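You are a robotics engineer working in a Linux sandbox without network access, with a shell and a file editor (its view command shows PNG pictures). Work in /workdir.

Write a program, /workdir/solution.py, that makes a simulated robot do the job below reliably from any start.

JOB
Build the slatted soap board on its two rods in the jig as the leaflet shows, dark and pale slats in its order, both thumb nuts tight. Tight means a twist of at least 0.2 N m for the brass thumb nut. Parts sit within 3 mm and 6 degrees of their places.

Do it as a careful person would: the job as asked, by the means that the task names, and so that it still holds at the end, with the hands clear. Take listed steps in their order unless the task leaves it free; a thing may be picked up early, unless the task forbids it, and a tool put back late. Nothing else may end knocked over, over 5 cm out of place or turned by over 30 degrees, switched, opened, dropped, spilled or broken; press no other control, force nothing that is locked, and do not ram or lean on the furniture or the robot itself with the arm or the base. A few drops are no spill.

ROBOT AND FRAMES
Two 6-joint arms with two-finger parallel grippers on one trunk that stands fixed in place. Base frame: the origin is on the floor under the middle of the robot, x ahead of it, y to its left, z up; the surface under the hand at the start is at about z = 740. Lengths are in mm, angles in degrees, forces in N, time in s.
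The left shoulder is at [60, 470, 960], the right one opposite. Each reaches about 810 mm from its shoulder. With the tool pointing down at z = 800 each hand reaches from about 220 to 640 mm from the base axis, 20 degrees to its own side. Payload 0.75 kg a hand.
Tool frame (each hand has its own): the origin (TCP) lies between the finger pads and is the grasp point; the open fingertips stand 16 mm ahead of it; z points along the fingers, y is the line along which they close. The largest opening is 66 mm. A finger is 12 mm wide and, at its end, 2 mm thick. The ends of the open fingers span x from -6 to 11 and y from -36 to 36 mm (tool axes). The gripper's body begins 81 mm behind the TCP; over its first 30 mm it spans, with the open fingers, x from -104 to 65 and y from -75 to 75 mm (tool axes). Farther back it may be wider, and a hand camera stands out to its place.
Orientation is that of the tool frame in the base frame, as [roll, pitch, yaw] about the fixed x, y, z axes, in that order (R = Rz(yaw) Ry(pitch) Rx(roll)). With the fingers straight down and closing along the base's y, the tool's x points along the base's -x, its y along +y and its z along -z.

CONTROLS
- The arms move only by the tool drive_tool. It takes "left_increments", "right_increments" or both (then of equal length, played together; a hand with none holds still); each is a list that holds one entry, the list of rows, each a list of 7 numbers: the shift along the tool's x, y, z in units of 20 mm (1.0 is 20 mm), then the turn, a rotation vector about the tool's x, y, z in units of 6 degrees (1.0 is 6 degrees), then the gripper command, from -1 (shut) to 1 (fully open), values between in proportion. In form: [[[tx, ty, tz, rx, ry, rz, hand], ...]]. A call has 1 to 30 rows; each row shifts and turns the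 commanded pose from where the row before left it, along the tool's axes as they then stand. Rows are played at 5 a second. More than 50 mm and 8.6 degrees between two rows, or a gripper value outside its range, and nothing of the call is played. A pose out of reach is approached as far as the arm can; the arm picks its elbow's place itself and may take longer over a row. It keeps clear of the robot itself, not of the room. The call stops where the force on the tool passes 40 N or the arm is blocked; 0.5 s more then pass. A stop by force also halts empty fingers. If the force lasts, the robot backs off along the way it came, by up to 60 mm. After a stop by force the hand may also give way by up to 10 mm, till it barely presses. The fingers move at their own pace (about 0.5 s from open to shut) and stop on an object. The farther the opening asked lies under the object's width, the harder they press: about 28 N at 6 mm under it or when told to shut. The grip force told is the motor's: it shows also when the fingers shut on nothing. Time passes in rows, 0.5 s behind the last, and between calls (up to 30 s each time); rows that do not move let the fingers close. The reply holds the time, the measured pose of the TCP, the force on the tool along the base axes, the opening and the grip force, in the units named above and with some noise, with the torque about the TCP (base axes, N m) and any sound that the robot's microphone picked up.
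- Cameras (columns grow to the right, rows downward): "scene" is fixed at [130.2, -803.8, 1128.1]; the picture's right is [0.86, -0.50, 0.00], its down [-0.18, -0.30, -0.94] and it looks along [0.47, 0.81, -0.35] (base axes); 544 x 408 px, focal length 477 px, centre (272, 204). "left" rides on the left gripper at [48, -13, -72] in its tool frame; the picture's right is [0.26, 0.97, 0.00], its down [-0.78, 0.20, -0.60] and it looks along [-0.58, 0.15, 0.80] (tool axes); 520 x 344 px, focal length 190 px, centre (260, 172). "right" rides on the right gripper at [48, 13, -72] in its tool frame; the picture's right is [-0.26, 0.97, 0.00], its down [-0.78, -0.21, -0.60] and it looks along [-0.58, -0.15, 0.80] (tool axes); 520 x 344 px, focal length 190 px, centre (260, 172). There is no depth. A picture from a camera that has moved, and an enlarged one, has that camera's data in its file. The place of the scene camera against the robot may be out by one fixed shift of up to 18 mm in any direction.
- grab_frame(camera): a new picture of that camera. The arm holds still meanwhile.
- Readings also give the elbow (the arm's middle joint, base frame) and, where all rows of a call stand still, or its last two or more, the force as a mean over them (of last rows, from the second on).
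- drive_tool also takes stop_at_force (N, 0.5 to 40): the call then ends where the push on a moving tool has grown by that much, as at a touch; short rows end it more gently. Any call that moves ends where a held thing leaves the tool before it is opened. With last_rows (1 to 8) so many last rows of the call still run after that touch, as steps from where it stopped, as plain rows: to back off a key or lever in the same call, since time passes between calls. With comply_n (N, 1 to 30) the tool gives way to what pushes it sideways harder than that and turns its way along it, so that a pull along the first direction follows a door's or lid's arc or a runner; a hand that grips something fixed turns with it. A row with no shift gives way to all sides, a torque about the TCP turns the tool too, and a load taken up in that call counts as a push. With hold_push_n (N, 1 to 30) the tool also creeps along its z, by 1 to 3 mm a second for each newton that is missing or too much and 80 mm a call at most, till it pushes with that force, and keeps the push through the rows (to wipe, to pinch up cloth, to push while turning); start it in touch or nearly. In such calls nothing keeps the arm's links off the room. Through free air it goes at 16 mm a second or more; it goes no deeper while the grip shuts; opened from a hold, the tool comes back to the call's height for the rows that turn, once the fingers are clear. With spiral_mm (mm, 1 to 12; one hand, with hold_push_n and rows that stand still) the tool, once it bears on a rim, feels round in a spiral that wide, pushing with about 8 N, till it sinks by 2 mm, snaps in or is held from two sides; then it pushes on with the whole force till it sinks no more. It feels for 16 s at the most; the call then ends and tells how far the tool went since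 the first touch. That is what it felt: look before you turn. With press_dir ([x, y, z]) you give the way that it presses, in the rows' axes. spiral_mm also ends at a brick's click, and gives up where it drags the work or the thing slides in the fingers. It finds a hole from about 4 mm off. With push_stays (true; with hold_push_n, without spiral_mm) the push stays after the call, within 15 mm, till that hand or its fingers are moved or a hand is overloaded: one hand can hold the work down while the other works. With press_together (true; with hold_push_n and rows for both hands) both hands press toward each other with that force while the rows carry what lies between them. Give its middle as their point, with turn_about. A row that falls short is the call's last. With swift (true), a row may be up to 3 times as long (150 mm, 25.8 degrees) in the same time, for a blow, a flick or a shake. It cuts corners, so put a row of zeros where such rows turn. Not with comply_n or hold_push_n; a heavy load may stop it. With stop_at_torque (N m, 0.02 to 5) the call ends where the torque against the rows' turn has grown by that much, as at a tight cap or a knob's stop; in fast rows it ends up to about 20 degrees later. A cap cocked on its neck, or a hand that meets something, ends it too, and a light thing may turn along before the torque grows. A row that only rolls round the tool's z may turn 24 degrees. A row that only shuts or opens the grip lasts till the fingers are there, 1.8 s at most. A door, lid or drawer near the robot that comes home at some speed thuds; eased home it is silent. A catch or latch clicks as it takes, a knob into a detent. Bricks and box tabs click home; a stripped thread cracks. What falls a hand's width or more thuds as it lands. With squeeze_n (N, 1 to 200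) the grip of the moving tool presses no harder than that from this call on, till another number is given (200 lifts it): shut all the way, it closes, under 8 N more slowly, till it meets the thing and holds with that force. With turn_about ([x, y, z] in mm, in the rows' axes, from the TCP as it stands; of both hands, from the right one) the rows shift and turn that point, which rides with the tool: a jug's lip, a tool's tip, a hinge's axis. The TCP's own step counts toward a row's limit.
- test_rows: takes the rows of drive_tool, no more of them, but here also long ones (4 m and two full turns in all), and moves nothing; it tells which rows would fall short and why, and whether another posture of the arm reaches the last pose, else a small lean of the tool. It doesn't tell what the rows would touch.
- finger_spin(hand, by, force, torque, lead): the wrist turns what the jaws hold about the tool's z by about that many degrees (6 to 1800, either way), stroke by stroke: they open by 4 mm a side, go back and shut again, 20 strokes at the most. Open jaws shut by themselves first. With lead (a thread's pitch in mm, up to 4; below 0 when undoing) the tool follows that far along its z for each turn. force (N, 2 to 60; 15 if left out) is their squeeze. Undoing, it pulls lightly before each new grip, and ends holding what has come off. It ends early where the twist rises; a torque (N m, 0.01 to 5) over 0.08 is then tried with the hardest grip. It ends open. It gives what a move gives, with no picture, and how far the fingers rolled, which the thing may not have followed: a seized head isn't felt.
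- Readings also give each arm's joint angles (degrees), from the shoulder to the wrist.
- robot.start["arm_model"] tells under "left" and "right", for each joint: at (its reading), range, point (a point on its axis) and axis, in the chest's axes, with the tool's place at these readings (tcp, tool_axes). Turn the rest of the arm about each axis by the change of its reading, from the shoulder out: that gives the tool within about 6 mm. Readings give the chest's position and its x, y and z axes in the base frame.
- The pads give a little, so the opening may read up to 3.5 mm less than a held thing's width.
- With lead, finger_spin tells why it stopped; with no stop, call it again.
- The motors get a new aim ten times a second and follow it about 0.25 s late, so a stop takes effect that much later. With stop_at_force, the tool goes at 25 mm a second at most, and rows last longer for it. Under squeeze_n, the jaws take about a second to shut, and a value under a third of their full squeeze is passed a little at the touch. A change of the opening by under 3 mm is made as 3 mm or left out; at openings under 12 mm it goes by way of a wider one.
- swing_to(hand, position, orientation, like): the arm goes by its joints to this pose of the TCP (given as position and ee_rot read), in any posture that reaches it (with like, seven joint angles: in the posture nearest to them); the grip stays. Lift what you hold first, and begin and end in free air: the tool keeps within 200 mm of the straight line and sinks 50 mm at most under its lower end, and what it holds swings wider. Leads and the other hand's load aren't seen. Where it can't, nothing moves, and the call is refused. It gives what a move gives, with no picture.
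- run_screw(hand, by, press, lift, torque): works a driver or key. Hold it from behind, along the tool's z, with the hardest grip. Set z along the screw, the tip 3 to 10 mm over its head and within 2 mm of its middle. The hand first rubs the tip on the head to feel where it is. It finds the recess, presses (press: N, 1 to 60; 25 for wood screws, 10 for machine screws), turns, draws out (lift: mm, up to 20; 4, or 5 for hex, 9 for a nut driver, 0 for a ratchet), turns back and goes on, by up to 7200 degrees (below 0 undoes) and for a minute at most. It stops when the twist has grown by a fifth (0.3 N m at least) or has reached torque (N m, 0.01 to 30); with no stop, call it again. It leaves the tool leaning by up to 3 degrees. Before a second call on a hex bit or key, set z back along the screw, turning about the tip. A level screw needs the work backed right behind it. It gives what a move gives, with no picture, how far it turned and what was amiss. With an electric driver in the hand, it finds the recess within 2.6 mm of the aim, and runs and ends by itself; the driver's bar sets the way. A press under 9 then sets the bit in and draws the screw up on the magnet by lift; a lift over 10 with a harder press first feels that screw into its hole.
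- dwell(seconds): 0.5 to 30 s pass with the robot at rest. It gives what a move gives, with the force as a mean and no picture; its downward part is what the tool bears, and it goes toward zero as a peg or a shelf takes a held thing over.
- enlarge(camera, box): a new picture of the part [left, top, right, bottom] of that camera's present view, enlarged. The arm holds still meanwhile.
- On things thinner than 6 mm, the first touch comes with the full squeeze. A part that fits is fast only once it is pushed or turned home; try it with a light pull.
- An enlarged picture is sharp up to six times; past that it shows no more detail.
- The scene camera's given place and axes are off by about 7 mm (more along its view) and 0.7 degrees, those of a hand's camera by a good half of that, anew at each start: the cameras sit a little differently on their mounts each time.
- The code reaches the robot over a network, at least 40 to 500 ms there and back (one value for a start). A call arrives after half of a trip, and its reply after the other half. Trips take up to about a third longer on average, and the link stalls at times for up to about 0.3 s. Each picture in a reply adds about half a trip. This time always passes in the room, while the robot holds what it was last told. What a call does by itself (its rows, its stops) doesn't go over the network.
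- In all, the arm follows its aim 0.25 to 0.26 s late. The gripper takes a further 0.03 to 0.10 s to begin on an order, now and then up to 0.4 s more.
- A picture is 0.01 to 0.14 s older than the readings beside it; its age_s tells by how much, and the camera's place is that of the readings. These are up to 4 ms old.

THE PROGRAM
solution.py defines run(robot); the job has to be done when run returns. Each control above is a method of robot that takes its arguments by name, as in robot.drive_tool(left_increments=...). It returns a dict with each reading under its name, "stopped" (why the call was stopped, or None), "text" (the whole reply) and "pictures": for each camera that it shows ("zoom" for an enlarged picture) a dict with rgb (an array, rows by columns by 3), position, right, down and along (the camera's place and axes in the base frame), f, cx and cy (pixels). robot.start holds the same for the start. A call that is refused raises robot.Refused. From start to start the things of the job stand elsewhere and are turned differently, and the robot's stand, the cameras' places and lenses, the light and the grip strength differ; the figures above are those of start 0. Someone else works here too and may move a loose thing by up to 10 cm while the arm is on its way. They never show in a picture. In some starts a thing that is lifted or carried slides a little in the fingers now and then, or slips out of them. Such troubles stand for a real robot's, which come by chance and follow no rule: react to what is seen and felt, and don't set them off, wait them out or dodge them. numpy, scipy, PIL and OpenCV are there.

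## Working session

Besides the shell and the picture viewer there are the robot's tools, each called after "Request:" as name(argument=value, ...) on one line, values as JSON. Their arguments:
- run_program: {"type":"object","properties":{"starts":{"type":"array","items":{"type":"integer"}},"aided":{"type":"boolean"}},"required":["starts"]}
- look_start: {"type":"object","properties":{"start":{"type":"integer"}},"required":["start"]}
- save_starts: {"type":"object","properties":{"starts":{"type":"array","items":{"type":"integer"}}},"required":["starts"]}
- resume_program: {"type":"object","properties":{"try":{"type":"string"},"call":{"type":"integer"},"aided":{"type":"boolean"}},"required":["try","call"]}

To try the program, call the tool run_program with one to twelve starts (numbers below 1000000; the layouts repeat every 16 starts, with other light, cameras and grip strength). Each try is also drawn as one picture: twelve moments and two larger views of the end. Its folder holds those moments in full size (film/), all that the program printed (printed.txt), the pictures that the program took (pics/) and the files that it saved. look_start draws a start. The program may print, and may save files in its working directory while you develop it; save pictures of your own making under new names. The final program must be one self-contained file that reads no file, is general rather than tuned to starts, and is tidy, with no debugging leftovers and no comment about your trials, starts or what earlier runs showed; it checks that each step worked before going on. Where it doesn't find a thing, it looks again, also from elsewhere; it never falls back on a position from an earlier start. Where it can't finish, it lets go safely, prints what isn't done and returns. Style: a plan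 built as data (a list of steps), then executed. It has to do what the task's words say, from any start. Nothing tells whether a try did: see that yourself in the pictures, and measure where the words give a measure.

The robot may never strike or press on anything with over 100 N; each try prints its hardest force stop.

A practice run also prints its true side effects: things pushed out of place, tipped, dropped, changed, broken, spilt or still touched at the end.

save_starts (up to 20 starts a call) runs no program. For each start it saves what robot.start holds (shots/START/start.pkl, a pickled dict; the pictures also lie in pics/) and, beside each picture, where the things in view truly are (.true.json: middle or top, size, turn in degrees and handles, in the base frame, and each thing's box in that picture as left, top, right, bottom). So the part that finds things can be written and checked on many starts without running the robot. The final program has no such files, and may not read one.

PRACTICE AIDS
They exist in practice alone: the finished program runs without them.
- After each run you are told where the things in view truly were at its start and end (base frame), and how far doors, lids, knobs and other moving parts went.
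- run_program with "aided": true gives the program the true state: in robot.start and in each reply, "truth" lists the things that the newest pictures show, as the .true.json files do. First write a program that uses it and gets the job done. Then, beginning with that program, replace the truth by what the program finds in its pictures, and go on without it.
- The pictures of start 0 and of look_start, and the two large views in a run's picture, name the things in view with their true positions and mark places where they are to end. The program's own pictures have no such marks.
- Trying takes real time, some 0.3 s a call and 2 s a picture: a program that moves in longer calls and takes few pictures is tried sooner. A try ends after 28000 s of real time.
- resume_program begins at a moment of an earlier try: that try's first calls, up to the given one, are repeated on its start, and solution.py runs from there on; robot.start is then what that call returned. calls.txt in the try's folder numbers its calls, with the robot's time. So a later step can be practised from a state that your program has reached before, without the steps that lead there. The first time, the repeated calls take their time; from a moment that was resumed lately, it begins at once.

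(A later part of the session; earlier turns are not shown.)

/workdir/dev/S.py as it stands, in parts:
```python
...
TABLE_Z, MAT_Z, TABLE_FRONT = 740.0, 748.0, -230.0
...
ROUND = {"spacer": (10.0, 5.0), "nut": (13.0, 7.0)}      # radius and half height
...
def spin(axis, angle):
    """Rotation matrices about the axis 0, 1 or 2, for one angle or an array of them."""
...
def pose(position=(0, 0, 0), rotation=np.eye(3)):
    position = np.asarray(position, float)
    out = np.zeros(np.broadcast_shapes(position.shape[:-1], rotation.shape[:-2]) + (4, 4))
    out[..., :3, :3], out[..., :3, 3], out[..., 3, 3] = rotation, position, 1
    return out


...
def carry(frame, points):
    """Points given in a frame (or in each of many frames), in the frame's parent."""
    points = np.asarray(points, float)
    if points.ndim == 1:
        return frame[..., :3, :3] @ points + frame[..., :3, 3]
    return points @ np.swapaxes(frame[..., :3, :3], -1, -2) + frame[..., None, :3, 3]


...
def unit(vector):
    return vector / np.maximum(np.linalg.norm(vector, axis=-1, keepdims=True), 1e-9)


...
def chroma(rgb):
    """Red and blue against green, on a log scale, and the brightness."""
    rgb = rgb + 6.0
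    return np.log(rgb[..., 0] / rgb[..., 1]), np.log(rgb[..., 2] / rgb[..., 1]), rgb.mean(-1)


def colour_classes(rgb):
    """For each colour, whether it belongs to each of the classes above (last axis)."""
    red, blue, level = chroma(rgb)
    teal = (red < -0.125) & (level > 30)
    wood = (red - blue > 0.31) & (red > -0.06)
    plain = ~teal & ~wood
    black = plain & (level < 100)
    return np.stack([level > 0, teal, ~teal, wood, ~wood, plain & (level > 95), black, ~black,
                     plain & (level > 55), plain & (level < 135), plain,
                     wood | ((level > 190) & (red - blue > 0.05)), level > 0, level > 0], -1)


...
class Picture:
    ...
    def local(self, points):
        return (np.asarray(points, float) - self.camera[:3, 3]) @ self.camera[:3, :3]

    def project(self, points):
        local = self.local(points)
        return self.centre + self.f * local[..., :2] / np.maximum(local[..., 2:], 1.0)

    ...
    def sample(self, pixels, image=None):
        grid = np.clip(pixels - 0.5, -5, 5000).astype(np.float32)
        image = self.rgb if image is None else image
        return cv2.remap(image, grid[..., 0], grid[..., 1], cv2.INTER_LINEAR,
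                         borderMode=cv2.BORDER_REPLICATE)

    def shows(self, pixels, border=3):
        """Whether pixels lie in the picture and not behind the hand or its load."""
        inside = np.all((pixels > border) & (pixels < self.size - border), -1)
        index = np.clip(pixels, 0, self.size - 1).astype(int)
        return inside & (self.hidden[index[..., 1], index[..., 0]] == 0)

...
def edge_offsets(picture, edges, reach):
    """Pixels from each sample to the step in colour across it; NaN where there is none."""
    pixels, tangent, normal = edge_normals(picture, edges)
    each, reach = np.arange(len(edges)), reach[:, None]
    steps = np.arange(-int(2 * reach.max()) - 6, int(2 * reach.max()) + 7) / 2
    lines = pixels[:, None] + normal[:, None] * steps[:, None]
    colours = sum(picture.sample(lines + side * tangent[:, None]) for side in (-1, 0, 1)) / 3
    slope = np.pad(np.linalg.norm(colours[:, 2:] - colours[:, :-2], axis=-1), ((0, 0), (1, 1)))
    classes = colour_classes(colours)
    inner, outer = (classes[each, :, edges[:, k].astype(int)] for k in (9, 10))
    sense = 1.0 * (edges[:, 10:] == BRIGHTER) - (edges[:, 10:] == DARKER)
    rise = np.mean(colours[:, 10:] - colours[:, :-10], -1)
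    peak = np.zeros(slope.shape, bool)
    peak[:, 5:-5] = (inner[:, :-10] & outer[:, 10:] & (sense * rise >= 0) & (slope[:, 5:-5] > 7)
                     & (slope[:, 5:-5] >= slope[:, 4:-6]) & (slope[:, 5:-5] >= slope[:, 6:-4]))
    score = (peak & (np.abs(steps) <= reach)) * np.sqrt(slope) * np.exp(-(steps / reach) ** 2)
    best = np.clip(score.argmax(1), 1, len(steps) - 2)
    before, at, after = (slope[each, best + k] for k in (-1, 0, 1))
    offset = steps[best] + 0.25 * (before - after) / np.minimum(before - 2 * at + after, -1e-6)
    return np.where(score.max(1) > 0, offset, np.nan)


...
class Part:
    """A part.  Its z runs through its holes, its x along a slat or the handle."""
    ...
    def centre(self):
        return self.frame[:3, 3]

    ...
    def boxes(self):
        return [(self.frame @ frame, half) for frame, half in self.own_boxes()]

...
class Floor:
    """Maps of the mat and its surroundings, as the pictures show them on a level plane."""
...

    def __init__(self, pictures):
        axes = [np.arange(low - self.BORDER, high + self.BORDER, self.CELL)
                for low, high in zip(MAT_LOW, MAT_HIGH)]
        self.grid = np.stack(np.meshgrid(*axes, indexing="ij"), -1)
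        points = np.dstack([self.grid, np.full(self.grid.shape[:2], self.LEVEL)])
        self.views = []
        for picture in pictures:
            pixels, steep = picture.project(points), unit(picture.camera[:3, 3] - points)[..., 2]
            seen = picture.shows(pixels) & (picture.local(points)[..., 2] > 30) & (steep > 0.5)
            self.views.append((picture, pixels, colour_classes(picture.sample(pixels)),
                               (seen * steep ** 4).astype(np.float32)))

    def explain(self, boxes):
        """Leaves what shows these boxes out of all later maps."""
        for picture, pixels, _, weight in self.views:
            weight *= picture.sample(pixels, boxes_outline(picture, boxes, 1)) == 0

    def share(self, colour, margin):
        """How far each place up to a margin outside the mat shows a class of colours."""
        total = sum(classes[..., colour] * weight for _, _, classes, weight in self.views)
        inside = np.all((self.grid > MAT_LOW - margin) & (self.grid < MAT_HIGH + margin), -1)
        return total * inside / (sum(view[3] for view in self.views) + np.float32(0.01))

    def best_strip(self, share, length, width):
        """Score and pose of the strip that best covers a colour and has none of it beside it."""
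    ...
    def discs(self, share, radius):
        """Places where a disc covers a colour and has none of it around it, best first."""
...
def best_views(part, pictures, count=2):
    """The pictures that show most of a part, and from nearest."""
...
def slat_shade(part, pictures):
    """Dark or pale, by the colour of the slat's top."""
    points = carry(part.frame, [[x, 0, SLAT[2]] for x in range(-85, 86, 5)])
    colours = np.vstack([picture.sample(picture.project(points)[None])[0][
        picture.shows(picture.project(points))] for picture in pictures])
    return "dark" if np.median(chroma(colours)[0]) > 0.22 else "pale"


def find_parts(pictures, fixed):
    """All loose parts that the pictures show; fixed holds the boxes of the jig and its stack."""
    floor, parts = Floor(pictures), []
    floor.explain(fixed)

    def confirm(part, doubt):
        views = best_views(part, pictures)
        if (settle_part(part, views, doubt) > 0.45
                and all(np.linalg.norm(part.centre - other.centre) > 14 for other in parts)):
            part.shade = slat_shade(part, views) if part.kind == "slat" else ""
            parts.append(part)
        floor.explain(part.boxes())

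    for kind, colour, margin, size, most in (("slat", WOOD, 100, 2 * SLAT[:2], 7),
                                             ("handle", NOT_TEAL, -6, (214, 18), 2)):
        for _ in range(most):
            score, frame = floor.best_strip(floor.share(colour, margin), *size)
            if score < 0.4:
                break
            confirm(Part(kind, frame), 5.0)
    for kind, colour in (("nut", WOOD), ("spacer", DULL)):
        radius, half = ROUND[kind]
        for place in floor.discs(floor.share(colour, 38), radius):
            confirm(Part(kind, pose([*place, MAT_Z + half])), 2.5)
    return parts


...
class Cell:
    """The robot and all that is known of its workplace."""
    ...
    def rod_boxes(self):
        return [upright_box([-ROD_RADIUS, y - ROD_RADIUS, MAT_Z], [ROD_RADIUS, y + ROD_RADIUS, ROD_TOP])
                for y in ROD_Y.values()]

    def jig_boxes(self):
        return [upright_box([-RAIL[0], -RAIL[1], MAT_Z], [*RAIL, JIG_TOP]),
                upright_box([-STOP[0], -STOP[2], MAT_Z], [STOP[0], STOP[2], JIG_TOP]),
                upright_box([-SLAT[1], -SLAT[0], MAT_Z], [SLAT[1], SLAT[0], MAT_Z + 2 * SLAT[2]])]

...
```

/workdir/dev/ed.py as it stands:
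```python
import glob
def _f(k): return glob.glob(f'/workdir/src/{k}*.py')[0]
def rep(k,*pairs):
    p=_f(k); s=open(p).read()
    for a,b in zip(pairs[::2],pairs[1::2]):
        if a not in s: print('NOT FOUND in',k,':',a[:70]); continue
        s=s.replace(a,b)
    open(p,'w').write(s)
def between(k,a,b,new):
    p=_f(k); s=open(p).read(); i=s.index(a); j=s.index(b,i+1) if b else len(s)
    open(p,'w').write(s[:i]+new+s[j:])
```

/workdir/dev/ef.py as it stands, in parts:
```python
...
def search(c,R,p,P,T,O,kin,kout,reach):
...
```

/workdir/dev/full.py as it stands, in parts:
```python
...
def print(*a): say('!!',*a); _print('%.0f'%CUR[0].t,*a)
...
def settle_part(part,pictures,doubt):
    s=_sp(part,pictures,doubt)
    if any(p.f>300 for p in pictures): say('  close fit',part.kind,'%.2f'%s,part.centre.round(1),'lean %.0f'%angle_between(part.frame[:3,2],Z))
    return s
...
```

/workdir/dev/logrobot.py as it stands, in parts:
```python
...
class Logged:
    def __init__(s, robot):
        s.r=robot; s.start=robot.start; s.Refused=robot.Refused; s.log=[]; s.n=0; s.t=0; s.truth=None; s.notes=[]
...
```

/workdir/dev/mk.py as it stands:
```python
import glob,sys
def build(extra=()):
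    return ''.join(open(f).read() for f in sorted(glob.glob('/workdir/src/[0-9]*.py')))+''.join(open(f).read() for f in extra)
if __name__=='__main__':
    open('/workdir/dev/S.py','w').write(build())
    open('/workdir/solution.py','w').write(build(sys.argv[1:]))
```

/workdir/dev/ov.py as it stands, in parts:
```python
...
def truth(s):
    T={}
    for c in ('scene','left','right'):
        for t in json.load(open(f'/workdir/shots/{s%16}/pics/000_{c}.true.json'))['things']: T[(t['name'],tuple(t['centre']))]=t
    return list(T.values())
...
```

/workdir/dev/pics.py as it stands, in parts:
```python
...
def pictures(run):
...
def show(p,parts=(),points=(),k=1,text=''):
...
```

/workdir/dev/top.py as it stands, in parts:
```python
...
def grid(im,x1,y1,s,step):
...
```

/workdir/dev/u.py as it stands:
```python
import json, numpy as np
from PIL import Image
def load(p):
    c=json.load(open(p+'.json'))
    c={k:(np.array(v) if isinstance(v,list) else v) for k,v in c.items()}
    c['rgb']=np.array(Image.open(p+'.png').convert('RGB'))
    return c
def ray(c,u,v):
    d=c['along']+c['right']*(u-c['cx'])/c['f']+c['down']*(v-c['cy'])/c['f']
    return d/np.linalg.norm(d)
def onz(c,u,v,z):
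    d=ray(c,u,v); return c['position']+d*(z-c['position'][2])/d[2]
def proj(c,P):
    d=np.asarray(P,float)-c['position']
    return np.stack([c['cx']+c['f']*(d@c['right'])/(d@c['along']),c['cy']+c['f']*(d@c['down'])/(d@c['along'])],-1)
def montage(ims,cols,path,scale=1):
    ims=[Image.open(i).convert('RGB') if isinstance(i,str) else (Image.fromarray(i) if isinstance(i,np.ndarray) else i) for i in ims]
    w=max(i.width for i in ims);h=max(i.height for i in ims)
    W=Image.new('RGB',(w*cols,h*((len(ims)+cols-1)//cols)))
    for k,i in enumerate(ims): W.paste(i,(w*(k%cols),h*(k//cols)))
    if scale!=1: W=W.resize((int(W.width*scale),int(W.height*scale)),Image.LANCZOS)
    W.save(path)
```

View /workdir/dev/m.png

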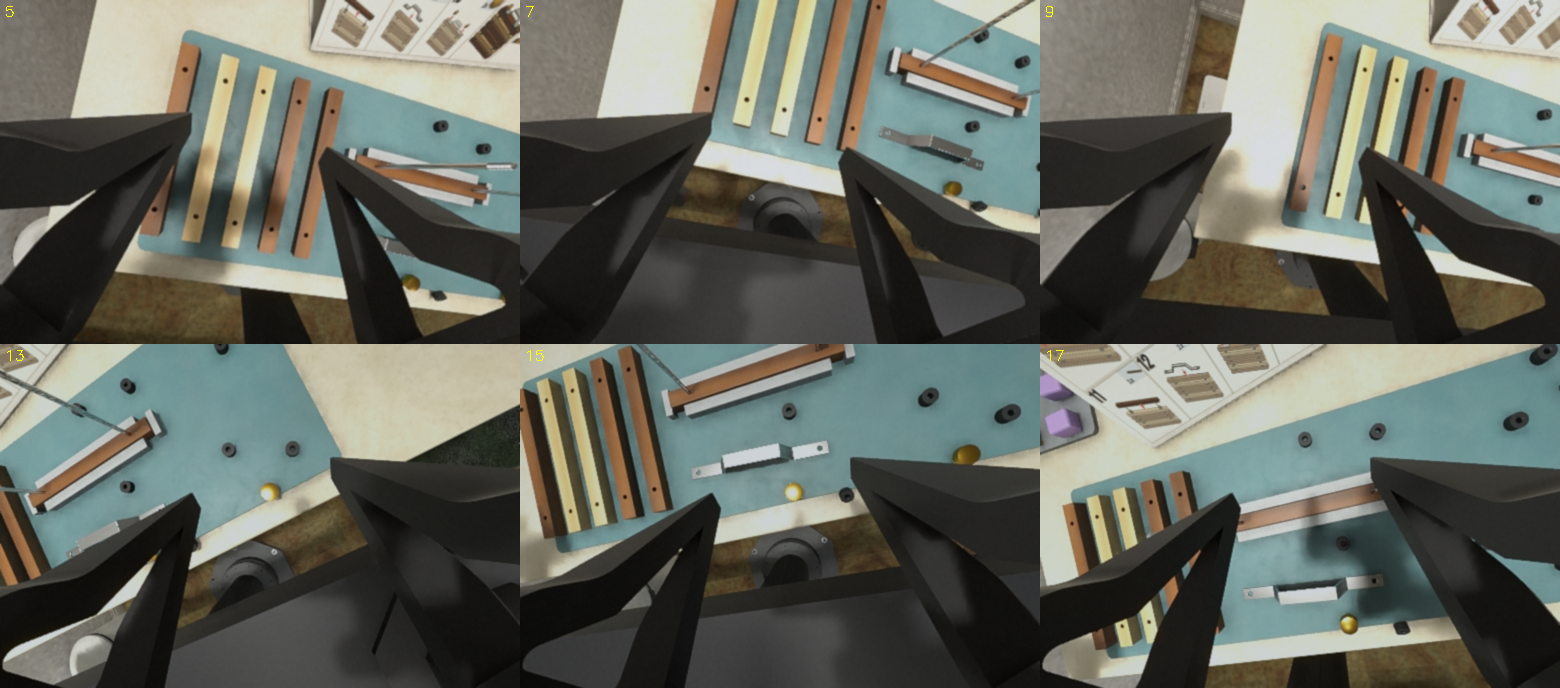

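```bash
cd /workdir/dev; cat tcal.py ov.py | head -60; ls ../shots; ls ../runs/007_start4; cat e3.py | head -30
```

```text
from S import *
import pickle,u,glob,time,sys
np.set_printoptions(precision=2,suppress=True,linewidth=170)
SHIFT={0:(0,0),1:(-50,0),2:(-50,50),3:(-50,50),4:(-50,-50),5:(-50,0),6:(50,50),7:(0,0),8:(50,0),9:(-50,50),10:(-50,100),11:(-50,100),12:(-50,50),13:(-50,50),14:(-50,100),15:(-50,50)}
def marks(eye):
    return [(mat_edges(eye),np.inf),(jig_edges(eye),16),(box_outline(-SLAT[[1,0,2]]+[0,0,757],SLAT[[1,0,2]]+[0,0,757],eye,WOOD,NOT_WOOD,(0,1),3,4,False),20)]
def show(pic,E):
    im=np.clip(pic.rgb,0,255).astype(np.uint8).copy(); im[pic.hidden>0]//=2
    for p in pic.project(E[:,:3]):
        if abs(p).max()<2000: im[int(np.clip(p[1],0,343)),int(np.clip(p[0],0,519))]=(255,0,255)
    return im
if __name__=='__main__':
  ims=[]
  for s in range(16):
    st=pickle.load(open(f'../shots/{s}/start.pkl','rb')); c=Calibration(st); j0=c.state[:2]-[528,-100]-SHIFT[s]
    out=[]
    for h in ('right','left'):
        p=Picture(st['pictures'][h],h,c.gains[h]); t=time.time(); c.absorb(p,read_joints(h,st),66.,marks,lambda p:0); out.append(' '.join('%d/%d'%tuple(k) for k in p.counts))
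        ims.append(show(p,np.vstack([e for e,_ in marks(p.camera[:3,3])]+[edges_in(p.tool,finger_edges(c.mount(h)[:3,3],66,k)) for k in (-1,1)])))
    print(s,j0,c.state[:2]-[528,-100]-SHIFT[s],out,c.state[c.span('left',3)][:3],c.state[c.span('right',3)][:3],round(time.time()-t,2))
  u.montage(ims[:16],4,'/tmp/a.png',.9)
from u import *
import cv2,glob,sys
from scipy.spatial.transform import Rotation as Rot
def truth(s):
    T={}
    for c in ('scene','left','right'):
        for t in json.load(open(f'/workdir/shots/{s%16}/pics/000_{c}.true.json'))['things']: T[(t['name'],tuple(t['centre']))]=t
    return list(T.values())
def curves(s):
    out=[];a=np.linspace(0,2*np.pi,25); C=np.c_[np.cos(a),np.sin(a),0*a]
    for t in truth(s):
        if t['tilt']: continue
        c=np.array(t['centre']);R=Rot.from_euler('z',t['yaw'],degrees=True).as_matrix()
        if 'spacer' in t['name']: out.append(c+C*9+[0,0,5])
        elif 'slat' in t['name']:
            out.append(c+np.array([[-130,-12,9],[130,-12,9],[130,12,9],[-130,12,9],[-130,-12,9]])@R.T)
            for e in (-96,96): out.append(c+(C*4+[e,0,9])@R.T)
    return out
def draw(c,cur,k=1,col=(255,0,255)):
    im=cv2.resize(c['rgb'],None,fx=k,fy=k,interpolation=cv2.INTER_CUBIC)
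    for P in cur:
        if ((P-c['position'])@c['along']).min()<5: continue
        cv2.polylines(im,[np.round(((proj(c,P))*k-0.5)*16).astype(np.int32)],False,col,1,cv2.LINE_AA,4)
    return im
if __name__=='__main__':
    ims=[]
    for s in (0,6,8):
        fs=[f[:-4] for f in sorted(glob.glob(f'../runs/005_start{s}/pics/*.png'))[3:] if 'scene' not in f]
        ims+=[draw(load(fs[i]),curves(s)) for i in (0,2,7)]
    montage(ims,3,'/tmp/a.png')
0
1
10
1000
11
12
13
14
15
16
2
20001
3
300002
33
4
5
50
6
67
7
765432
8
9
band.pkl
calls.txt
film
film.png
log.pkl
pics
printed.txt
solution.py


def job(R):
    c=Cell(R); c.survey(); print('survey',R.t,[(k,sum(p.kind==k for p in c.loose)) for k in('slat','handle','nut','spacer')])
    def best(kind,seat,shade=''):
        mv=[plan_threading(c,p,seat) for p in c.loose if p.kind==kind and p.shade==shade]
        return min(filter(None,mv),key=lambda m:m.cost)
    z=766
    for kind,shade,seat in [('spacer','',pose([0,-95,z+5])),('spacer','',pose([0,95,z+5])),('slat','pale',pose([0,0,z+19],spin(2,90)))]:
        mv=best(kind,seat,shade); take(c,mv); w=thread(c,mv); part=mv.part
        P=[p for h,k in w for p in c.gaze(h,[carry(seat@inverse(seat)@pose(seat[:3,3],mv.course[-1][:3,:3]),part.own_holes()[k])+HEIGHT[kind]*Z])]
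        part.frame=pose(seat[:3,3],mv.course[-1][:3,:3]); f,sh=fit_part(part,P,np.diag([1.5,1.5,3,2,2,.5])**2); print('seated',R.t,sh,f[:3,3]-seat[:3,3]); c.stack.append(part)
    checkpoint(c,'slat')
    seat=pose([0,-95,916.5]); mv=best('nut',seat); take(c,mv); arm=mv.arm; part=mv.part; line_up(c,mv); checkpoint(c,'nut',mv)
    nut_test(c,mv)

def nut_test(c,mv):
    arm=mv.arm; part=mv.part; R=c.robot
    e=mv.course[0]
    def say(t): print(t,R.t,part.holes()[0]-[0,-95,915],'F',c.reply['right_contact_force'],'T',c.reply['right_wrist_torque'],arm.opening)
    arm.settle(with_holes_at(part,e,[4.])@inverse(arm.grip),carry(arm.grip,part.own_holes()[0]),.7); say('over')
    arm.put(with_holes_at(part,e,[-5.]),8,free=False); say('down'); watch(c,arm,[('right',0)]); say('seen')
    c.call('enlarge',camera='scene',box=scene_box(c,[0,-95,915]))
    half=angle_between(e[:3,0],mv.course[3][:3,0]); g=arm.grip
    def arc(a,b,z): return arm.joints(with_holes_at(part,mv.course[3],[z])@pose(rotation=spin(2,np.linspace(a,b,30)))@inverse(g),arm.q)
    for k in range(4):
        print(arm.follow(arc(half,-half,-4.-k*.3),40,free=False,stop_at_torque=.3)); say('turned')
        c.call('enlarge',camera='scene',box=scene_box(c,[0,-95,915]))
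        zz=part.holes()[0,2]-915; arm.set_jaws(38); arm.load=None; c.gaze('right',[part.centre],whole=False)
        arm.follow(arc(-half,half,zz),40); c.gaze('right',[part.centre],whole=False); arm.set_jaws(0); arm.load=part; arm.carry_load(); say('shut')
```

Request:
save_starts(starts=[101,102,103,104,105,106,107,108,109,110,111,112,113,114,115,116,117,118,119,120])

```text
shots/101: start.pkl, pics/000_scene.true.json, pics/000_right.true.json, pics/000_left.true.json
shots/102: start.pkl, pics/000_scene.true.json, pics/000_right.true.json, pics/000_left.true.json
shots/103: start.pkl, pics/000_scene.true.json, pics/000_right.true.json, pics/000_left.true.json
shots/104: start.pkl, pics/000_scene.true.json, pics/000_right.true.json, pics/000_left.true.json
shots/105: start.pkl, pics/000_scene.true.json, pics/000_right.true.json, pics/000_left.true.json
shots/106: start.pkl, pics/000_scene.true.json, pics/000_right.true.json, pics/000_left.true.json
shots/107: start.pkl, pics/000_scene.true.json, pics/000_right.true.json, pics/000_left.true.json
shots/108: start.pkl, pics/000_scene.true.json, pics/000_right.true.json, pics/000_left.true.json
shots/109: start.pkl, pics/000_scene.true.json, pics/000_right.true.json, pics/000_left.true.json
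shots/110: start.pkl, pics/000_scene.true.json, pics/000_right.true.json, pics/000_left.true.json
shots/111: start.pkl, pics/000_scene.true.json, pics/000_right.true.json, pics/000_left.true.json
shots/112: start.pkl, pics/000_scene.true.json, pics/000_right.true.json, pics/000_left.true.json
shots/113: start.pkl, pics/000_scene.true.json, pics/000_right.true.json, pics/000_left.true.json
shots/114: start.pkl, pics/000_scene.true.json, pics/000_right.true.json, pics/000_left.true.json
shots/115: start.pkl, pics/000_scene.true.json, pics/000_right.true.json, pics/000_left.true.json
shots/116: start.pkl, pics/000_scene.true.json, pics/000_right.true.json, pics/000_left.true.json
shots/117: start.pkl, pics/000_scene.true.json, pics/000_right.true.json, pics/000_left.true.json
shots/118: start.pkl, pics/000_scene.true.json, pics/000_right.true.json, pics/000_left.true.json
shots/119: start.pkl, pics/000_scene.true.json, pics/000_right.true.json, pics/000_left.true.json
shots/120: start.pkl, pics/000_scene.true.json, pics/000_right.true.json, pics/000_left.true.json
```

Request:
save_starts(starts=[121,122,123,124,125,126,127,128,129,130,131,132,133,134,135,136,137,138,139,140])

```text
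shots/121: start.pkl, pics/000_scene.true.json, pics/000_right.true.json, pics/000_left.true.json
shots/122: start.pkl, pics/000_scene.true.json, pics/000_right.true.json, pics/000_left.true.json
shots/123: start.pkl, pics/000_scene.true.json, pics/000_right.true.json, pics/000_left.true.json
shots/124: start.pkl, pics/000_scene.true.json, pics/000_right.true.json, pics/000_left.true.json
shots/125: start.pkl, pics/000_scene.true.json, pics/000_right.true.json, pics/000_left.true.json
shots/126: start.pkl, pics/000_scene.true.json, pics/000_right.true.json, pics/000_left.true.json
shots/127: start.pkl, pics/000_scene.true.json, pics/000_right.true.json, pics/000_left.true.json
shots/128: start.pkl, pics/000_scene.true.json, pics/000_right.true.json, pics/000_left.true.json
shots/129: start.pkl, pics/000_scene.true.json, pics/000_right.true.json, pics/000_left.true.json
shots/130: start.pkl, pics/000_scene.true.json, pics/000_right.true.json, pics/000_left.true.json
shots/131: start.pkl, pics/000_scene.true.json, pics/000_right.true.json, pics/000_left.true.json
shots/132: start.pkl, pics/000_scene.true.json, pics/000_right.true.json, pics/000_left.true.json
shots/133: start.pkl, pics/000_scene.true.json, pics/000_right.true.json, pics/000_left.true.json
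shots/134: start.pkl, pics/000_scene.true.json, pics/000_right.true.json, pics/000_left.true.json
shots/135: start.pkl, pics/000_scene.true.json, pics/000_right.true.json, pics/000_left.true.json
shots/136: start.pkl, pics/000_scene.true.json, pics/000_right.true.json, pics/000_left.true.json
shots/137: start.pkl, pics/000_scene.true.json, pics/000_right.true.json, pics/000_left.true.json
shots/138: start.pkl, pics/000_scene.true.json, pics/000_right.true.json, pics/000_left.true.json
shots/139: start.pkl, pics/000_scene.true.json, pics/000_right.true.json, pics/000_left.true.json
shots/140: start.pkl, pics/000_scene.true.json, pics/000_right.true.json, pics/000_left.true.json
```

Request:
save_starts(starts=[141,142,143,144,145,146,147,148,149,150,151,152,153,154,155,156,157,158,159,160])

```text
shots/141: start.pkl, pics/000_scene.true.json, pics/000_right.true.json, pics/000_left.true.json
shots/142: start.pkl, pics/000_scene.true.json, pics/000_right.true.json, pics/000_left.true.json
shots/143: start.pkl, pics/000_scene.true.json, pics/000_right.true.json, pics/000_left.true.json
shots/144: start.pkl, pics/000_scene.true.json, pics/000_right.true.json, pics/000_left.true.json
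shots/145: start.pkl, pics/000_scene.true.json, pics/000_right.true.json, pics/000_left.true.json
shots/146: start.pkl, pics/000_scene.true.json, pics/000_right.true.json, pics/000_left.true.json
shots/147: start.pkl, pics/000_scene.true.json, pics/000_right.true.json, pics/000_left.true.json
shots/148: start.pkl, pics/000_scene.true.json, pics/000_right.true.json, pics/000_left.true.json
shots/149: start.pkl, pics/000_scene.true.json, pics/000_right.true.json, pics/000_left.true.json
shots/150: start.pkl, pics/000_scene.true.json, pics/000_right.true.json, pics/000_left.true.json
shots/151: start.pkl, pics/000_scene.true.json, pics/000_right.true.json, pics/000_left.true.json
shots/152: start.pkl, pics/000_scene.true.json, pics/000_right.true.json, pics/000_left.true.json
shots/153: start.pkl, pics/000_scene.true.json, pics/000_right.true.json, pics/000_left.true.json
shots/154: start.pkl, pics/000_scene.true.json, pics/000_right.true.json, pics/000_left.true.json
shots/155: start.pkl, pics/000_scene.true.json, pics/000_right.true.json, pics/000_left.true.json
shots/156: start.pkl, pics/000_scene.true.json, pics/000_right.true.json, pics/000_left.true.json
shots/157: start.pkl, pics/000_scene.true.json, pics/000_right.true.json, pics/000_left.true.json
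shots/158: start.pkl, pics/000_scene.true.json, pics/000_right.true.json, pics/000_left.true.json
shots/159: start.pkl, pics/000_scene.true.json, pics/000_right.true.json, pics/000_left.true.json
shots/160: start.pkl, pics/000_scene.true.json, pics/000_right.true.json, pics/000_left.true.json
```

```bash
cd /workdir/dev; cat > cs.py <<'EOF'
"""colour statistics and first calibration over all saved starts"""
from S import *
import pickle,os,sys,ov,tcal,u
np.set_printoptions(precision=2,suppress=True,linewidth=170)
class R:
    Refused=Exception
def true_parts(n):
    off=np.r_[np.add([528,-100],tcal.SHIFT[n%16]),0]; out=[]
    for t in ov.truth(n):
        k={'slat s':'spacer','brass ':'nut','steel ':'handle'}.get(t['name'][:6],'slat'); c=t['centre']-off-[0,0,15*(k=='handle')]
        out.append(Part(k,pose(c,spin(2,t['yaw'])),t['name'][:4] if k=='slat' else '')) if t['tilt']<3 else 0
    return out
if __name__=='__main__':
  D={}; ims=[]
  for n in sorted(map(int,os.listdir('../shots'))):
    r=R(); r.start=pickle.load(open(f'../shots/{n}/start.pkl','rb')); PP=[]
    it=Cell.interpret
    def rec(self,h,d): p=it(self,h,d); PP.append(p); return p
    Cell.interpret=rec; c=Cell(r); Cell.interpret=it
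    e=c.calibration.state[:2]-[528,-100]-tcal.SHIFT[n%16]; sh=[p.counts[:,0].sum()/p.counts[:,1].sum() for p in PP]
    if min(sh)<.78 or np.abs(e).max()>9: print(n,e,[' '.join('%d/%d'%tuple(k) for k in p.counts) for p in PP])
    ims.append(np.clip(PP[1].rgb,0,255).astype(np.uint8))
    for p in PP:
        def add(k,pts):
            px=p.project(pts); ok=p.shows(px)&(p.local(pts)[:,2]>30)&(unit(p.camera[:3,3]-pts)[:,2]>.6)
            if ok.sum()>3: D.setdefault(k,[]).append((n,np.array(chroma(p.sample(px[None])[0][ok])).T))
        for q in true_parts(n):
            if q.kind=='slat': add(q.shade,carry(q.frame,[[x,0,9] for x in range(-80,81,4)]))
            if q.kind=='handle': add('handle',carry(q.frame,[[x,0,3 if abs(x)>50 else 31] for x in [*range(-85,-60,3),*range(-30,30,3),*range(60,85,3)]]))
        add('table',np.array([[x,y,740.] for x in (-210,145) for y in range(-340,400,15)]+[[x,450,740.] for x in range(-180,120,15)]))
        add('rail',np.array([[x,y,762.] for x in (-21,21) for y in range(-80,80,8)]))
  pickle.dump(D,open('/tmp/cs.pkl','wb'))
  for k,v in D.items():
    M=np.array([np.median(a,0) for n,a in v]); M=np.c_[M,M[:,0]-M[:,1]]
    print(k,len(M),*[f'{nm} {np.percentile(M[:,i],[0,5,50,95,100])}' for i,nm in enumerate(('red','blue','level','r-b'))],sep='\n   ')
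  u.montage(ims[20:68],8,'m.png',.42)
EOF
python3 cs.py
```

```text
13 [-0.79  3.81] ['141/143 89/89 66/67 99/104', '107/168 36/57 20/22 102/104']
115 [-1.97 -1.52] ['100/105 117/117 102/102 101/104', '127/178 67/92 56/62 88/104']
119 [-3.35 -0.43] ['179/188 51/51 31/37 98/104', '138/211 33/33 1/1 100/104']
125 [-2.31  2.26] ['153/153 76/76 36/36 99/104', '112/169 25/42 22/25 95/104']
131 [-1.32 -1.21] ['134/139 121/121 100/101 95/104', '120/166 42/59 41/47 90/104']
157 [-2.27  4.32] ['154/158 80/80 47/47 102/104', '113/168 3/20 11/11 99/104']
handle
   159
   red [-0.06 -0.02  0.02  0.05  0.06]
   blue [-0.12 -0.07 -0.03  0.02  0.04]
   level [ 67.4   93.22 167.78 257.72 264.77]
   r-b [-0.09 -0.04  0.05  0.12  0.18]
table
   168
   red [-0.04 -0.01  0.04  0.06  0.07]
   blue [-0.14 -0.14 -0.13 -0.09 -0.  ]
   level [177.34 195.84 218.43 239.81 254.12]
   r-b [0.01 0.08 0.16 0.2  0.21]
rail
   145
   red [-0.03 -0.02  0.    0.02  0.03]
   blue [-0.03 -0.02 -0.02 -0.01  0.01]
   level [151.47 199.59 210.59 221.44 225.92]
   r-b [-0.02 -0.01  0.02  0.04  0.05]
pale
   186
   red [-0.04  0.    0.12  0.17  0.18]
   blue [-0.41 -0.39 -0.36 -0.26 -0.04]
   level [ 41.85 190.21 208.25 225.29 247.19]
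   r-b [0.01 0.29 0.48 0.56 0.59]
dark
   314
   red [0.12 0.32 0.36 0.39 0.41]
   blue [-0.47 -0.44 -0.38 -0.3  -0.14]
   level [ 69.53 109.69 127.12 141.26 152.69]
   r-b [0.26 0.62 0.73 0.82 0.86]
```

View /workdir/dev/m.png

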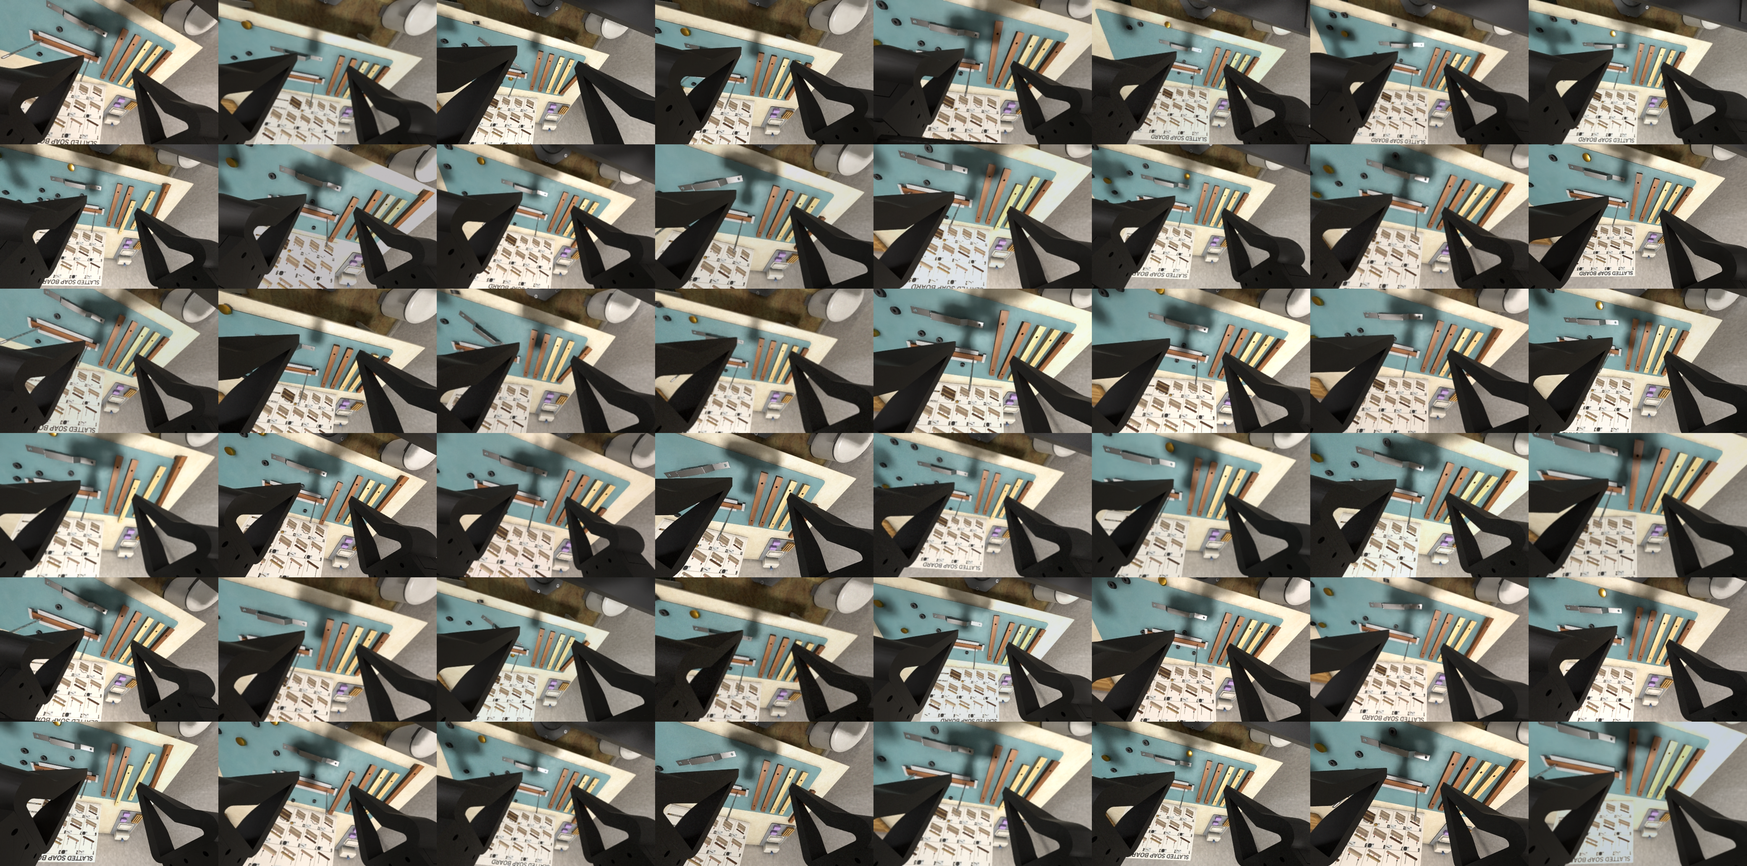

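```bash
cd /workdir/dev; cat > sv.py <<'EOF'
"""replay the first survey of runs"""
from pics import *
import S,sys,re,time
from cs import true_parts
import ov,tcal
def survey_pics(run,k=0):
    P=pictures(run)
    if os.path.exists(run+'/log.txt'):
        n=[int(re.search(r'#(\d+)',l).group(1)) for l in open(run+'/log.txt') if ' survey ' in l][k]
        return [p for p in P if p.n<=n][-7:]
    return P[:7]
FIXED=Cell.jig_boxes(None)+Cell.rod_boxes(None)
def check(run,verbose=False,k=0,stack=()):
    s=int(run.split('start')[1]); P=survey_pics(run,k); log=[]
    sp=S.settle_part
    def spy(part,pics,d):
        c=part.centre.copy(); r=sp(part,pics,d); log.append('%s %s %.2f'%(part.kind[:2],c[:2].round().astype(int).tolist(),r)); return r
    S.settle_part=spy; t=time.time(); parts=find_parts(P,FIXED+[b for p in stack for b in p.boxes()]); S.settle_part=sp
    off=np.r_[np.add([528,-100],tcal.SHIFT[s%16]),0]; T=[(t['name'],t['centre']-off) for t in ov.truth(s)]
    odd=[(p.kind+p.shade,p.centre.round().tolist()) for p in parts if p.kind!='nut' and not any(np.linalg.norm((c-p.centre)[:2])<4 and p.shade in nm for nm,c in T)]
    miss=[(nm,c.round().tolist()) for nm,c in T if not any(np.linalg.norm((c-p.centre)[:2])<4 for p in parts)]
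    print(run[8:],k,[sum(p.kind==k for p in parts) for k in('slat','handle','nut','spacer')],'%.1fs'%(time.time()-t),'odd',odd,'miss',miss if not k else '')
    print('    ',[l for l in log if verbose or float(l.split()[-1])<.7])
    return P,parts
if __name__=='__main__':
    for run in sys.argv[1:] or sorted(glob.glob('../runs/007_*')+glob.glob('../runs/009_*')+glob.glob('../runs/016_start[058]')): check(run)
EOF
python3 sv.py
```

```text
007_start0 0 [5, 1, 2, 11] 1.3s odd [('spacer', [-231.0, 408.0, 750.0])] miss []
     ['sl [-241, -189] 0.43', 'sl [-273, -197] 0.17', 'nu [-222, 156] 0.39', 'sp [38, -82] 0.63', 'sp [-224, 410] 0.57']
007_start10 0 [5, 1, 2, 10] 1.8s odd [] miss []
     ['sl [-277, 367] 0.23', 'sl [-241, 375] 0.42', 'nu [-222, -340] 0.27', 'nu [-222, 122] 0.37', 'sp [-210, 448] 0.18', 'sp [-196, -330] 0.34', 'sp [-198, -348] 0.37', 'sp [-164, 448] 0.00', 'sp [-166, 430] 0.44']
007_start11 0 [5, 1, 2, 10] 1.8s odd [] miss []
     ['sl [-277, 331] 0.09', 'sl [-239, 342] 0.32', 'nu [36, -314] 0.67', 'nu [-114, -236] 0.58', 'nu [-222, -338] 0.28', 'sp [110, -322] 0.67', 'sp [-208, 446] 0.41', 'sp [-198, -330] 0.39', 'sp [-198, -346] 0.30', 'sp [-180, 432] 0.41', 'sp [-190, 446] 0.28', 'sp [-42, 264] 0.35']
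007_start15 0 [5, 1, 2, 11] 1.4s odd [('spacer', [-203.0, -323.0, 745.0])] miss []
     ['sl [-277, 343] 0.18', 'sl [-239, 350] 0.35', 'nu [-222, 126] 0.37', 'sp [-208, 446] 0.30', 'sp [-198, -320] 0.55']
007_start4 0 [3, 1, 2, 10] 1.8s odd [] miss [('pale ash slat', [-30.0, 293.0, 757.0]), ('pale ash slat', [-30.0, 347.0, 757.0])]
     ['sl [-271, -331] 0.31', 'sl [-245, -309] 0.43', 'sl [-277, 391] 0.12', 'sl [-245, 402] 0.30', 'ha [-57, 283] 0.37', 'nu [-168, -34] 0.59', 'nu [90, 296] 0.45', 'nu [-86, 280] 0.30', 'nu [88, 342] 0.23', 'nu [-40, 350] 0.30', 'nu [-28, 292] 0.08', 'nu [-66, 280] 0.00', 'sp [-48, 262] 0.42', 'sp [-166, 422] 0.18']
007_start6 0 [5, 1, 2, 10] 1.5s odd [('spacer', [52.0, -79.0, 753.0]), ('spacer', [101.0, -104.0, 754.0])] miss []
     ['sl [-238, 16] 0.22', 'sl [-239, 360] 0.35', 'sp [-202, 450] 0.00', 'sp [-168, 430] 0.37']
007_start7 0 [5, 1, 2, 10] 1.5s odd [] miss []
     ['sl [-239, -328] 0.38', 'sl [-269, -337] 0.13', 'sp [-168, 428] 0.38']
007_start8 0 [5, 1, 2, 10] 1.6s odd [] miss []
     ['sl [-238, -326] 0.39', 'sl [-265, -332] 0.15', 'sp [-212, 450] 0.18', 'sp [-190, 448] 0.08', 'sp [-134, -364] 0.42', 'sp [-124, -388] 0.15', 'sp [-172, 428] 0.36', 'sp [-50, 268] 0.11']
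009_start0 0 [5, 1, 2, 11] 1.4s odd [('spacer', [-232.0, 409.0, 750.0])] miss []
     ['sl [-235, -324] 0.45', 'sl [-269, -332] 0.27', 'sp [-94, -366] 0.22', 'sp [-224, 412] 0.48']
009_start11 0 [5, 1, 2, 11] 1.7s odd [('spacer', [-216.0, 445.0, 750.0])] miss []
     ['sl [-277, 335] 0.13', 'sl [-241, 347] 0.34', 'nu [36, -314] 0.68', 'nu [-114, -236] 0.62', 'nu [-222, -344] 0.37', 'sp [-208, 448] 0.50', 'sp [-198, -334] 0.37', 'sp [-198, -350] 0.33', 'sp [-178, 432] 0.28', 'sp [-54, 316] 0.28']
009_start8 0 [5, 1, 2, 10] 1.6s odd [] miss []
     ['sl [-238, -326] 0.40', 'sl [-269, -329] 0.14', 'sp [-194, 448] 0.11', 'sp [-210, 450] 0.18', 'sp [-134, -364] 0.42', 'sp [-170, 426] 0.37', 'sp [-128, -388] 0.18']
016_start0 0 [5, 1, 2, 11] 1.4s odd [('spacer', [-231.0, 408.0, 750.0])] miss []
     ['sl [-235, -324] 0.40', 'sl [-270, -312] 0.23', 'sp [38, -82] 0.67', 'sp [-92, -368] 0.24', 'sp [-224, 410] 0.63']
016_start5 0 [3, 1, 3, 10] 1.8s odd [] miss [('pale ash slat', [-30.0, 293.0, 757.0]), ('pale ash slat', [-30.0, 347.0, 757.0])]
     ['sl [-237, -329] 0.38', 'sl [-265, -317] 0.23', 'sl [-277, 391] 0.12', 'sl [-241, 391] 0.36', 'ha [-57, 283] 0.44', 'nu [-182, -250] 0.67', 'nu [88, 294] 0.47', 'nu [88, 344] 0.28', 'nu [62, 294] 0.24', 'nu [-34, 350] 0.29', 'nu [62, 344] 0.22', 'nu [-88, 284] 0.29', 'nu [-26, 294] 0.10', 'sp [118, -324] 0.67', 'sp [-166, 424] 0.35']
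016_start8 0 [5, 1, 2, 10] 1.6s odd [] miss []
     ['sl [-241, -269] 0.41', 'sl [-263, -338] 0.11', 'sp [-212, 450] 0.20', 'sp [-184, 448] 0.08', 'sp [-134, -366] 0.42', 'sp [-126, -388] 0.18', 'sp [-170, 426] 0.37', 'sp [-48, 270] 0.09']
```

```bash
cd /workdir/dev; cat > t7.py <<'EOF'
from sv import *
ims=[]
for run in('../runs/007_start4','../runs/016_start5'):
    P=survey_pics(run); F=Floor(P); F.explain(FIXED)
    for col,mg in((WOOD,100),(DULL,38)): ims.append(np.uint8(255*np.dstack([F.share(col,mg)]*3))[::-1,::-1].copy())
    rgb=sum(p.sample(px)*w[...,None] for p,px,_,w in F.views)/(sum(v[3] for v in F.views)[...,None]+1e-3); ims.append(np.uint8(np.clip(rgb,0,255))[::-1,::-1].copy())
    for p in P[:3]:
        pts=np.array([[x,y,766.] for x in range(-100,60,5) for y in(293,347)]); px=p.project(pts); ok=p.shows(px); c=p.sample(px[None])[0][ok]; r,b,l=chroma(c); print(run,np.median(c,0),np.percentile(r-b,[10,50,90]),np.percentile(r,[10,50,90]),p.d['gains'])
u.montage(ims,3,'m.png')
EOF
python3 t7.py
```

```text
../runs/007_start4 [215.21 220.57 168.06] [0.1  0.24 0.51] [-0.03 -0.02  0.16] [0.85 0.87 0.9 ]
../runs/007_start4 [215.69 208.52 147.76] [0.24 0.36 0.42] [-0.02  0.03  0.06] [0.85 0.87 0.9 ]
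../runs/007_start4 [215.46 216.76 156.59] [0.21 0.31 0.36] [-0.03 -0.01  0.02] [0.85 0.87 0.9 ]
../runs/016_start5 [215.86 202.88 152.85] [0.18 0.34 0.5 ] [0.   0.06 0.16] [0.85 0.86 0.88]
../runs/016_start5 [216.38 209.99 151.34] [0.23 0.34 0.39] [-0.01  0.03  0.05] [0.85 0.86 0.88]
../runs/016_start5 [216.32 213.85 154.8 ] [0.24 0.32 0.38] [-0.01  0.01  0.04] [0.85 0.86 0.88]
```

View /workdir/dev/m.png

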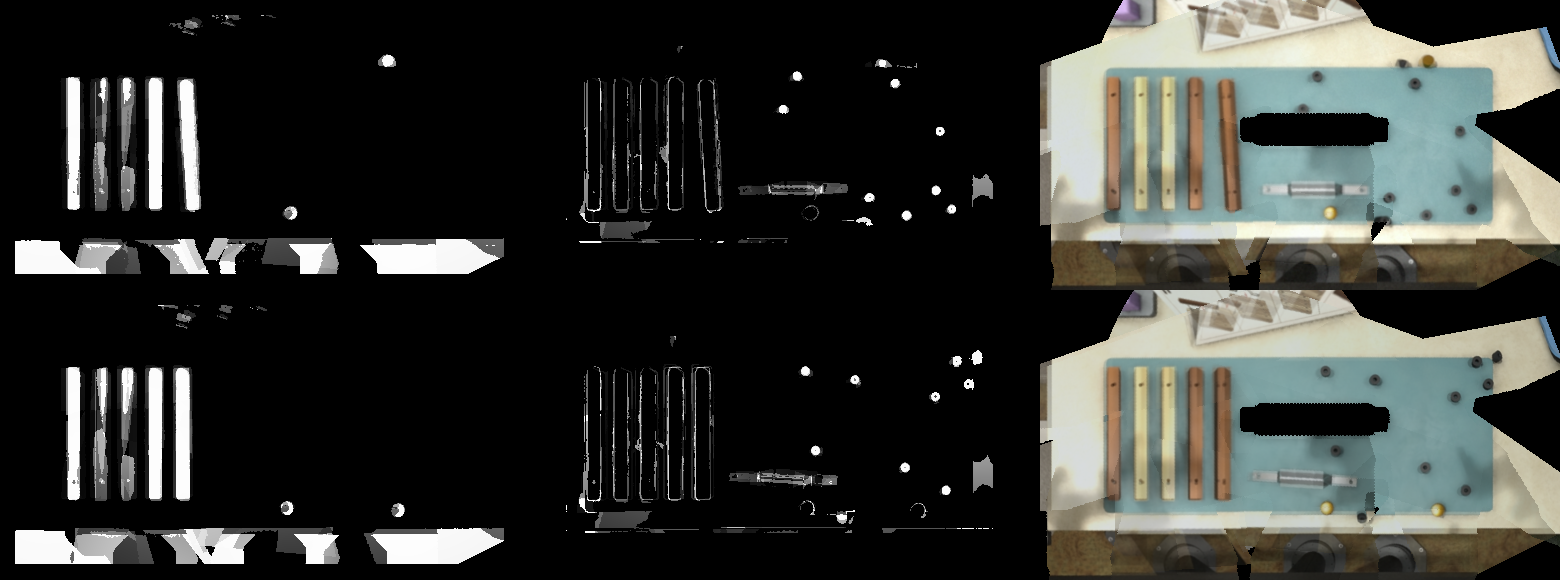

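```bash
cd /workdir/dev; cat > p5.py <<'EOF'
from ed import *
rep('20','wood = (red - blue > 0.31) & (red > -0.06)','wood = (red - blue > 0.29) & (red > -0.06)\n    warm = ~teal & (red - blue > np.where(level > 190, 0.05, 0.16))',
 'wood | ((level > 190) & (red - blue > 0.05)), level > 0','warm, level > 0',
 '(slope[:, 5:-5] > 7)\n','(slope[:, 5:-5] > least)\n',
 '    peak = np.zeros(slope.shape, bool)\n','    least = np.clip(2 + colours[:, 5:-5].mean(-1) / 16, 3, 7)\n    peak = np.zeros(slope.shape, bool)\n')
rep('40','''    def __init__(self, pictures):
        axes''','''    def __init__(self, pictures, known):
        axes''','''(seen * steep ** 4).astype(np.float32)))
''','''(seen * steep ** 4).astype(np.float32)))
        self.explain(known)
''','''        return total * inside / (sum''','''        inside &= self.grid[..., 0] > TABLE_FRONT + 14
        return total * inside / (sum''')
between('40','def find_parts',None,'''def candidates(floor, kind):
    """Rough poses at which the maps suggest a part of a kind, the likeliest first."""
    if kind in ROUND:
        radius, half = ROUND[kind]
        for place in floor.discs(floor.share(WOOD if kind == "nut" else DULL, 38), radius):
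            yield pose([*place, MAT_Z + half])
        return
    for _ in range(8 if kind == "slat" else 3):
        score, frame = (floor.best_strip(floor.share(NOT_TEAL, -6), 214, 18) if kind == "handle" else
                        floor.best_strip(np.maximum(floor.share(WARM, -6), floor.share(WOOD, 100)), 260, 24))
        if score < 0.4:
            return
        yield frame


def find_parts(pictures, fixed):
    """All loose parts that the pictures show; fixed holds the boxes of the jig and its stack."""
    parts = []
    for kind in ("slat", "handle", "nut", "spacer"):
        floor = Floor(pictures, fixed + [box for part in parts for box in part.boxes()])
        for frame in candidates(floor, kind):
            part = Part(kind, frame)
            views = best_views(part, pictures)
            if (settle_part(part, views, 2.5 if kind in ROUND else 5.0) > (0.48 if kind in ROUND else 0.55)
                    and all(np.linalg.norm(part.centre - other.centre) > 14 for other in parts)):
                part.shade = slat_shade(part, views) if kind == "slat" else ""
                parts.append(part)
            floor.explain(part.boxes())
    return parts
''')
EOF
python3 p5.py; python3 mk.py logrobot.py full.py; python3 sv.py
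cat > t8.py <<'EOF'
from pics import *
P={p.n:p for p in pictures('../runs/016_start0')}
part=Part('spacer',pose([38,-83,753.])); print(settle_part(part,[P[20],P[21]],2.5),part.centre)
u.montage([show(P[20],[part],k=2),show(P[21],[part],k=2)],2,'m.png',.75)
EOF
python3 t8.py
```

```text
007_start0 0 [5, 1, 2, 10] 1.4s odd [] miss []
     ['sp [38, -82] 0.64']
007_start10 0 [5, 1, 2, 10] 1.9s odd [] miss []
     ['sp [-204, 448] 0.07', 'sp [-198, -330] 0.34', 'sp [-164, 448] 0.00', 'sp [-200, -348] 0.35', 'sp [-166, 430] 0.44']
007_start11 0 [5, 1, 2, 10] 1.9s odd [] miss []
     ['nu [36, -314] 0.69', 'nu [-114, -236] 0.61', 'sp [110, -322] 0.67', 'sp [-206, 446] 0.41', 'sp [-200, -330] 0.37', 'sp [-200, -346] 0.30', 'sp [-180, 432] 0.41', 'sp [-42, 264] 0.36']
007_start15 0 [5, 1, 2, 11] 1.8s odd [('spacer', [-203.0, -323.0, 745.0])] miss []
     ['sl [219, 39] 0.47', 'sp [-198, -320] 0.55', 'sp [-206, 444] 0.13']
007_start4 0 [5, 1, 2, 10] 1.6s odd [] miss []
     ['nu [-168, -34] 0.61', 'sp [-166, 422] 0.18', 'sp [-48, 262] 0.39']
007_start6 0 [5, 1, 2, 10] 1.8s odd [('spacer', [52.0, -79.0, 753.0]), ('spacer', [101.0, -104.0, 754.0])] miss []
     ['sp [-202, 450] 0.00', 'sp [-168, 430] 0.37']
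007_start7 0 [5, 1, 2, 10] 1.8s odd [] miss []
     ['sp [-168, 428] 0.38']
007_start8 0 [5, 1, 2, 10] 2.0s odd [] miss []
     ['sl [215, 46] 0.34', 'sp [-202, 450] 0.00', 'sp [-134, -364] 0.42', 'sp [-124, -388] 0.15', 'sp [-172, 428] 0.36', 'sp [-50, 268] 0.14']
009_start0 0 [5, 1, 2, 10] 1.6s odd [] miss []
     ['sp [-94, -366] 0.22']
009_start11 0 [5, 1, 2, 10] 1.9s odd [] miss []
     ['nu [36, -314] 0.68', 'nu [-114, -236] 0.62', 'sp [-206, 448] 0.44', 'sp [-200, -332] 0.36', 'sp [-206, -350] 0.26', 'sp [-178, 432] 0.28', 'sp [-192, -352] 0.33', 'sp [-54, 316] 0.28']
009_start8 0 [5, 1, 2, 10] 1.7s odd [] miss []
     ['sp [-202, 450] 0.02', 'sp [-134, -364] 0.44', 'sp [-170, 426] 0.37', 'sp [-128, -388] 0.18']
016_start0 0 [5, 1, 2, 10] 1.5s odd [] miss []
     ['sp [38, -82] 0.67', 'sp [-92, -368] 0.24']
016_start5 0 [5, 1, 2, 10] 1.5s odd [] miss []
     ['nu [-182, -250] 0.67', 'sp [118, -324] 0.67', 'sp [-166, 424] 0.35']
016_start8 0 [5, 1, 2, 10] 1.9s odd [] miss []
     ['sl [215, 46] 0.34', 'sp [-184, 448] 0.08', 'sp [-206, 452] 0.18', 'sp [-134, -366] 0.42', 'sp [-126, -388] 0.18', 'sp [-170, 426] 0.37', 'sp [-48, 270] 0.17']
0.6058394160583942 [ 38.22 -83.31 753.36]
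```

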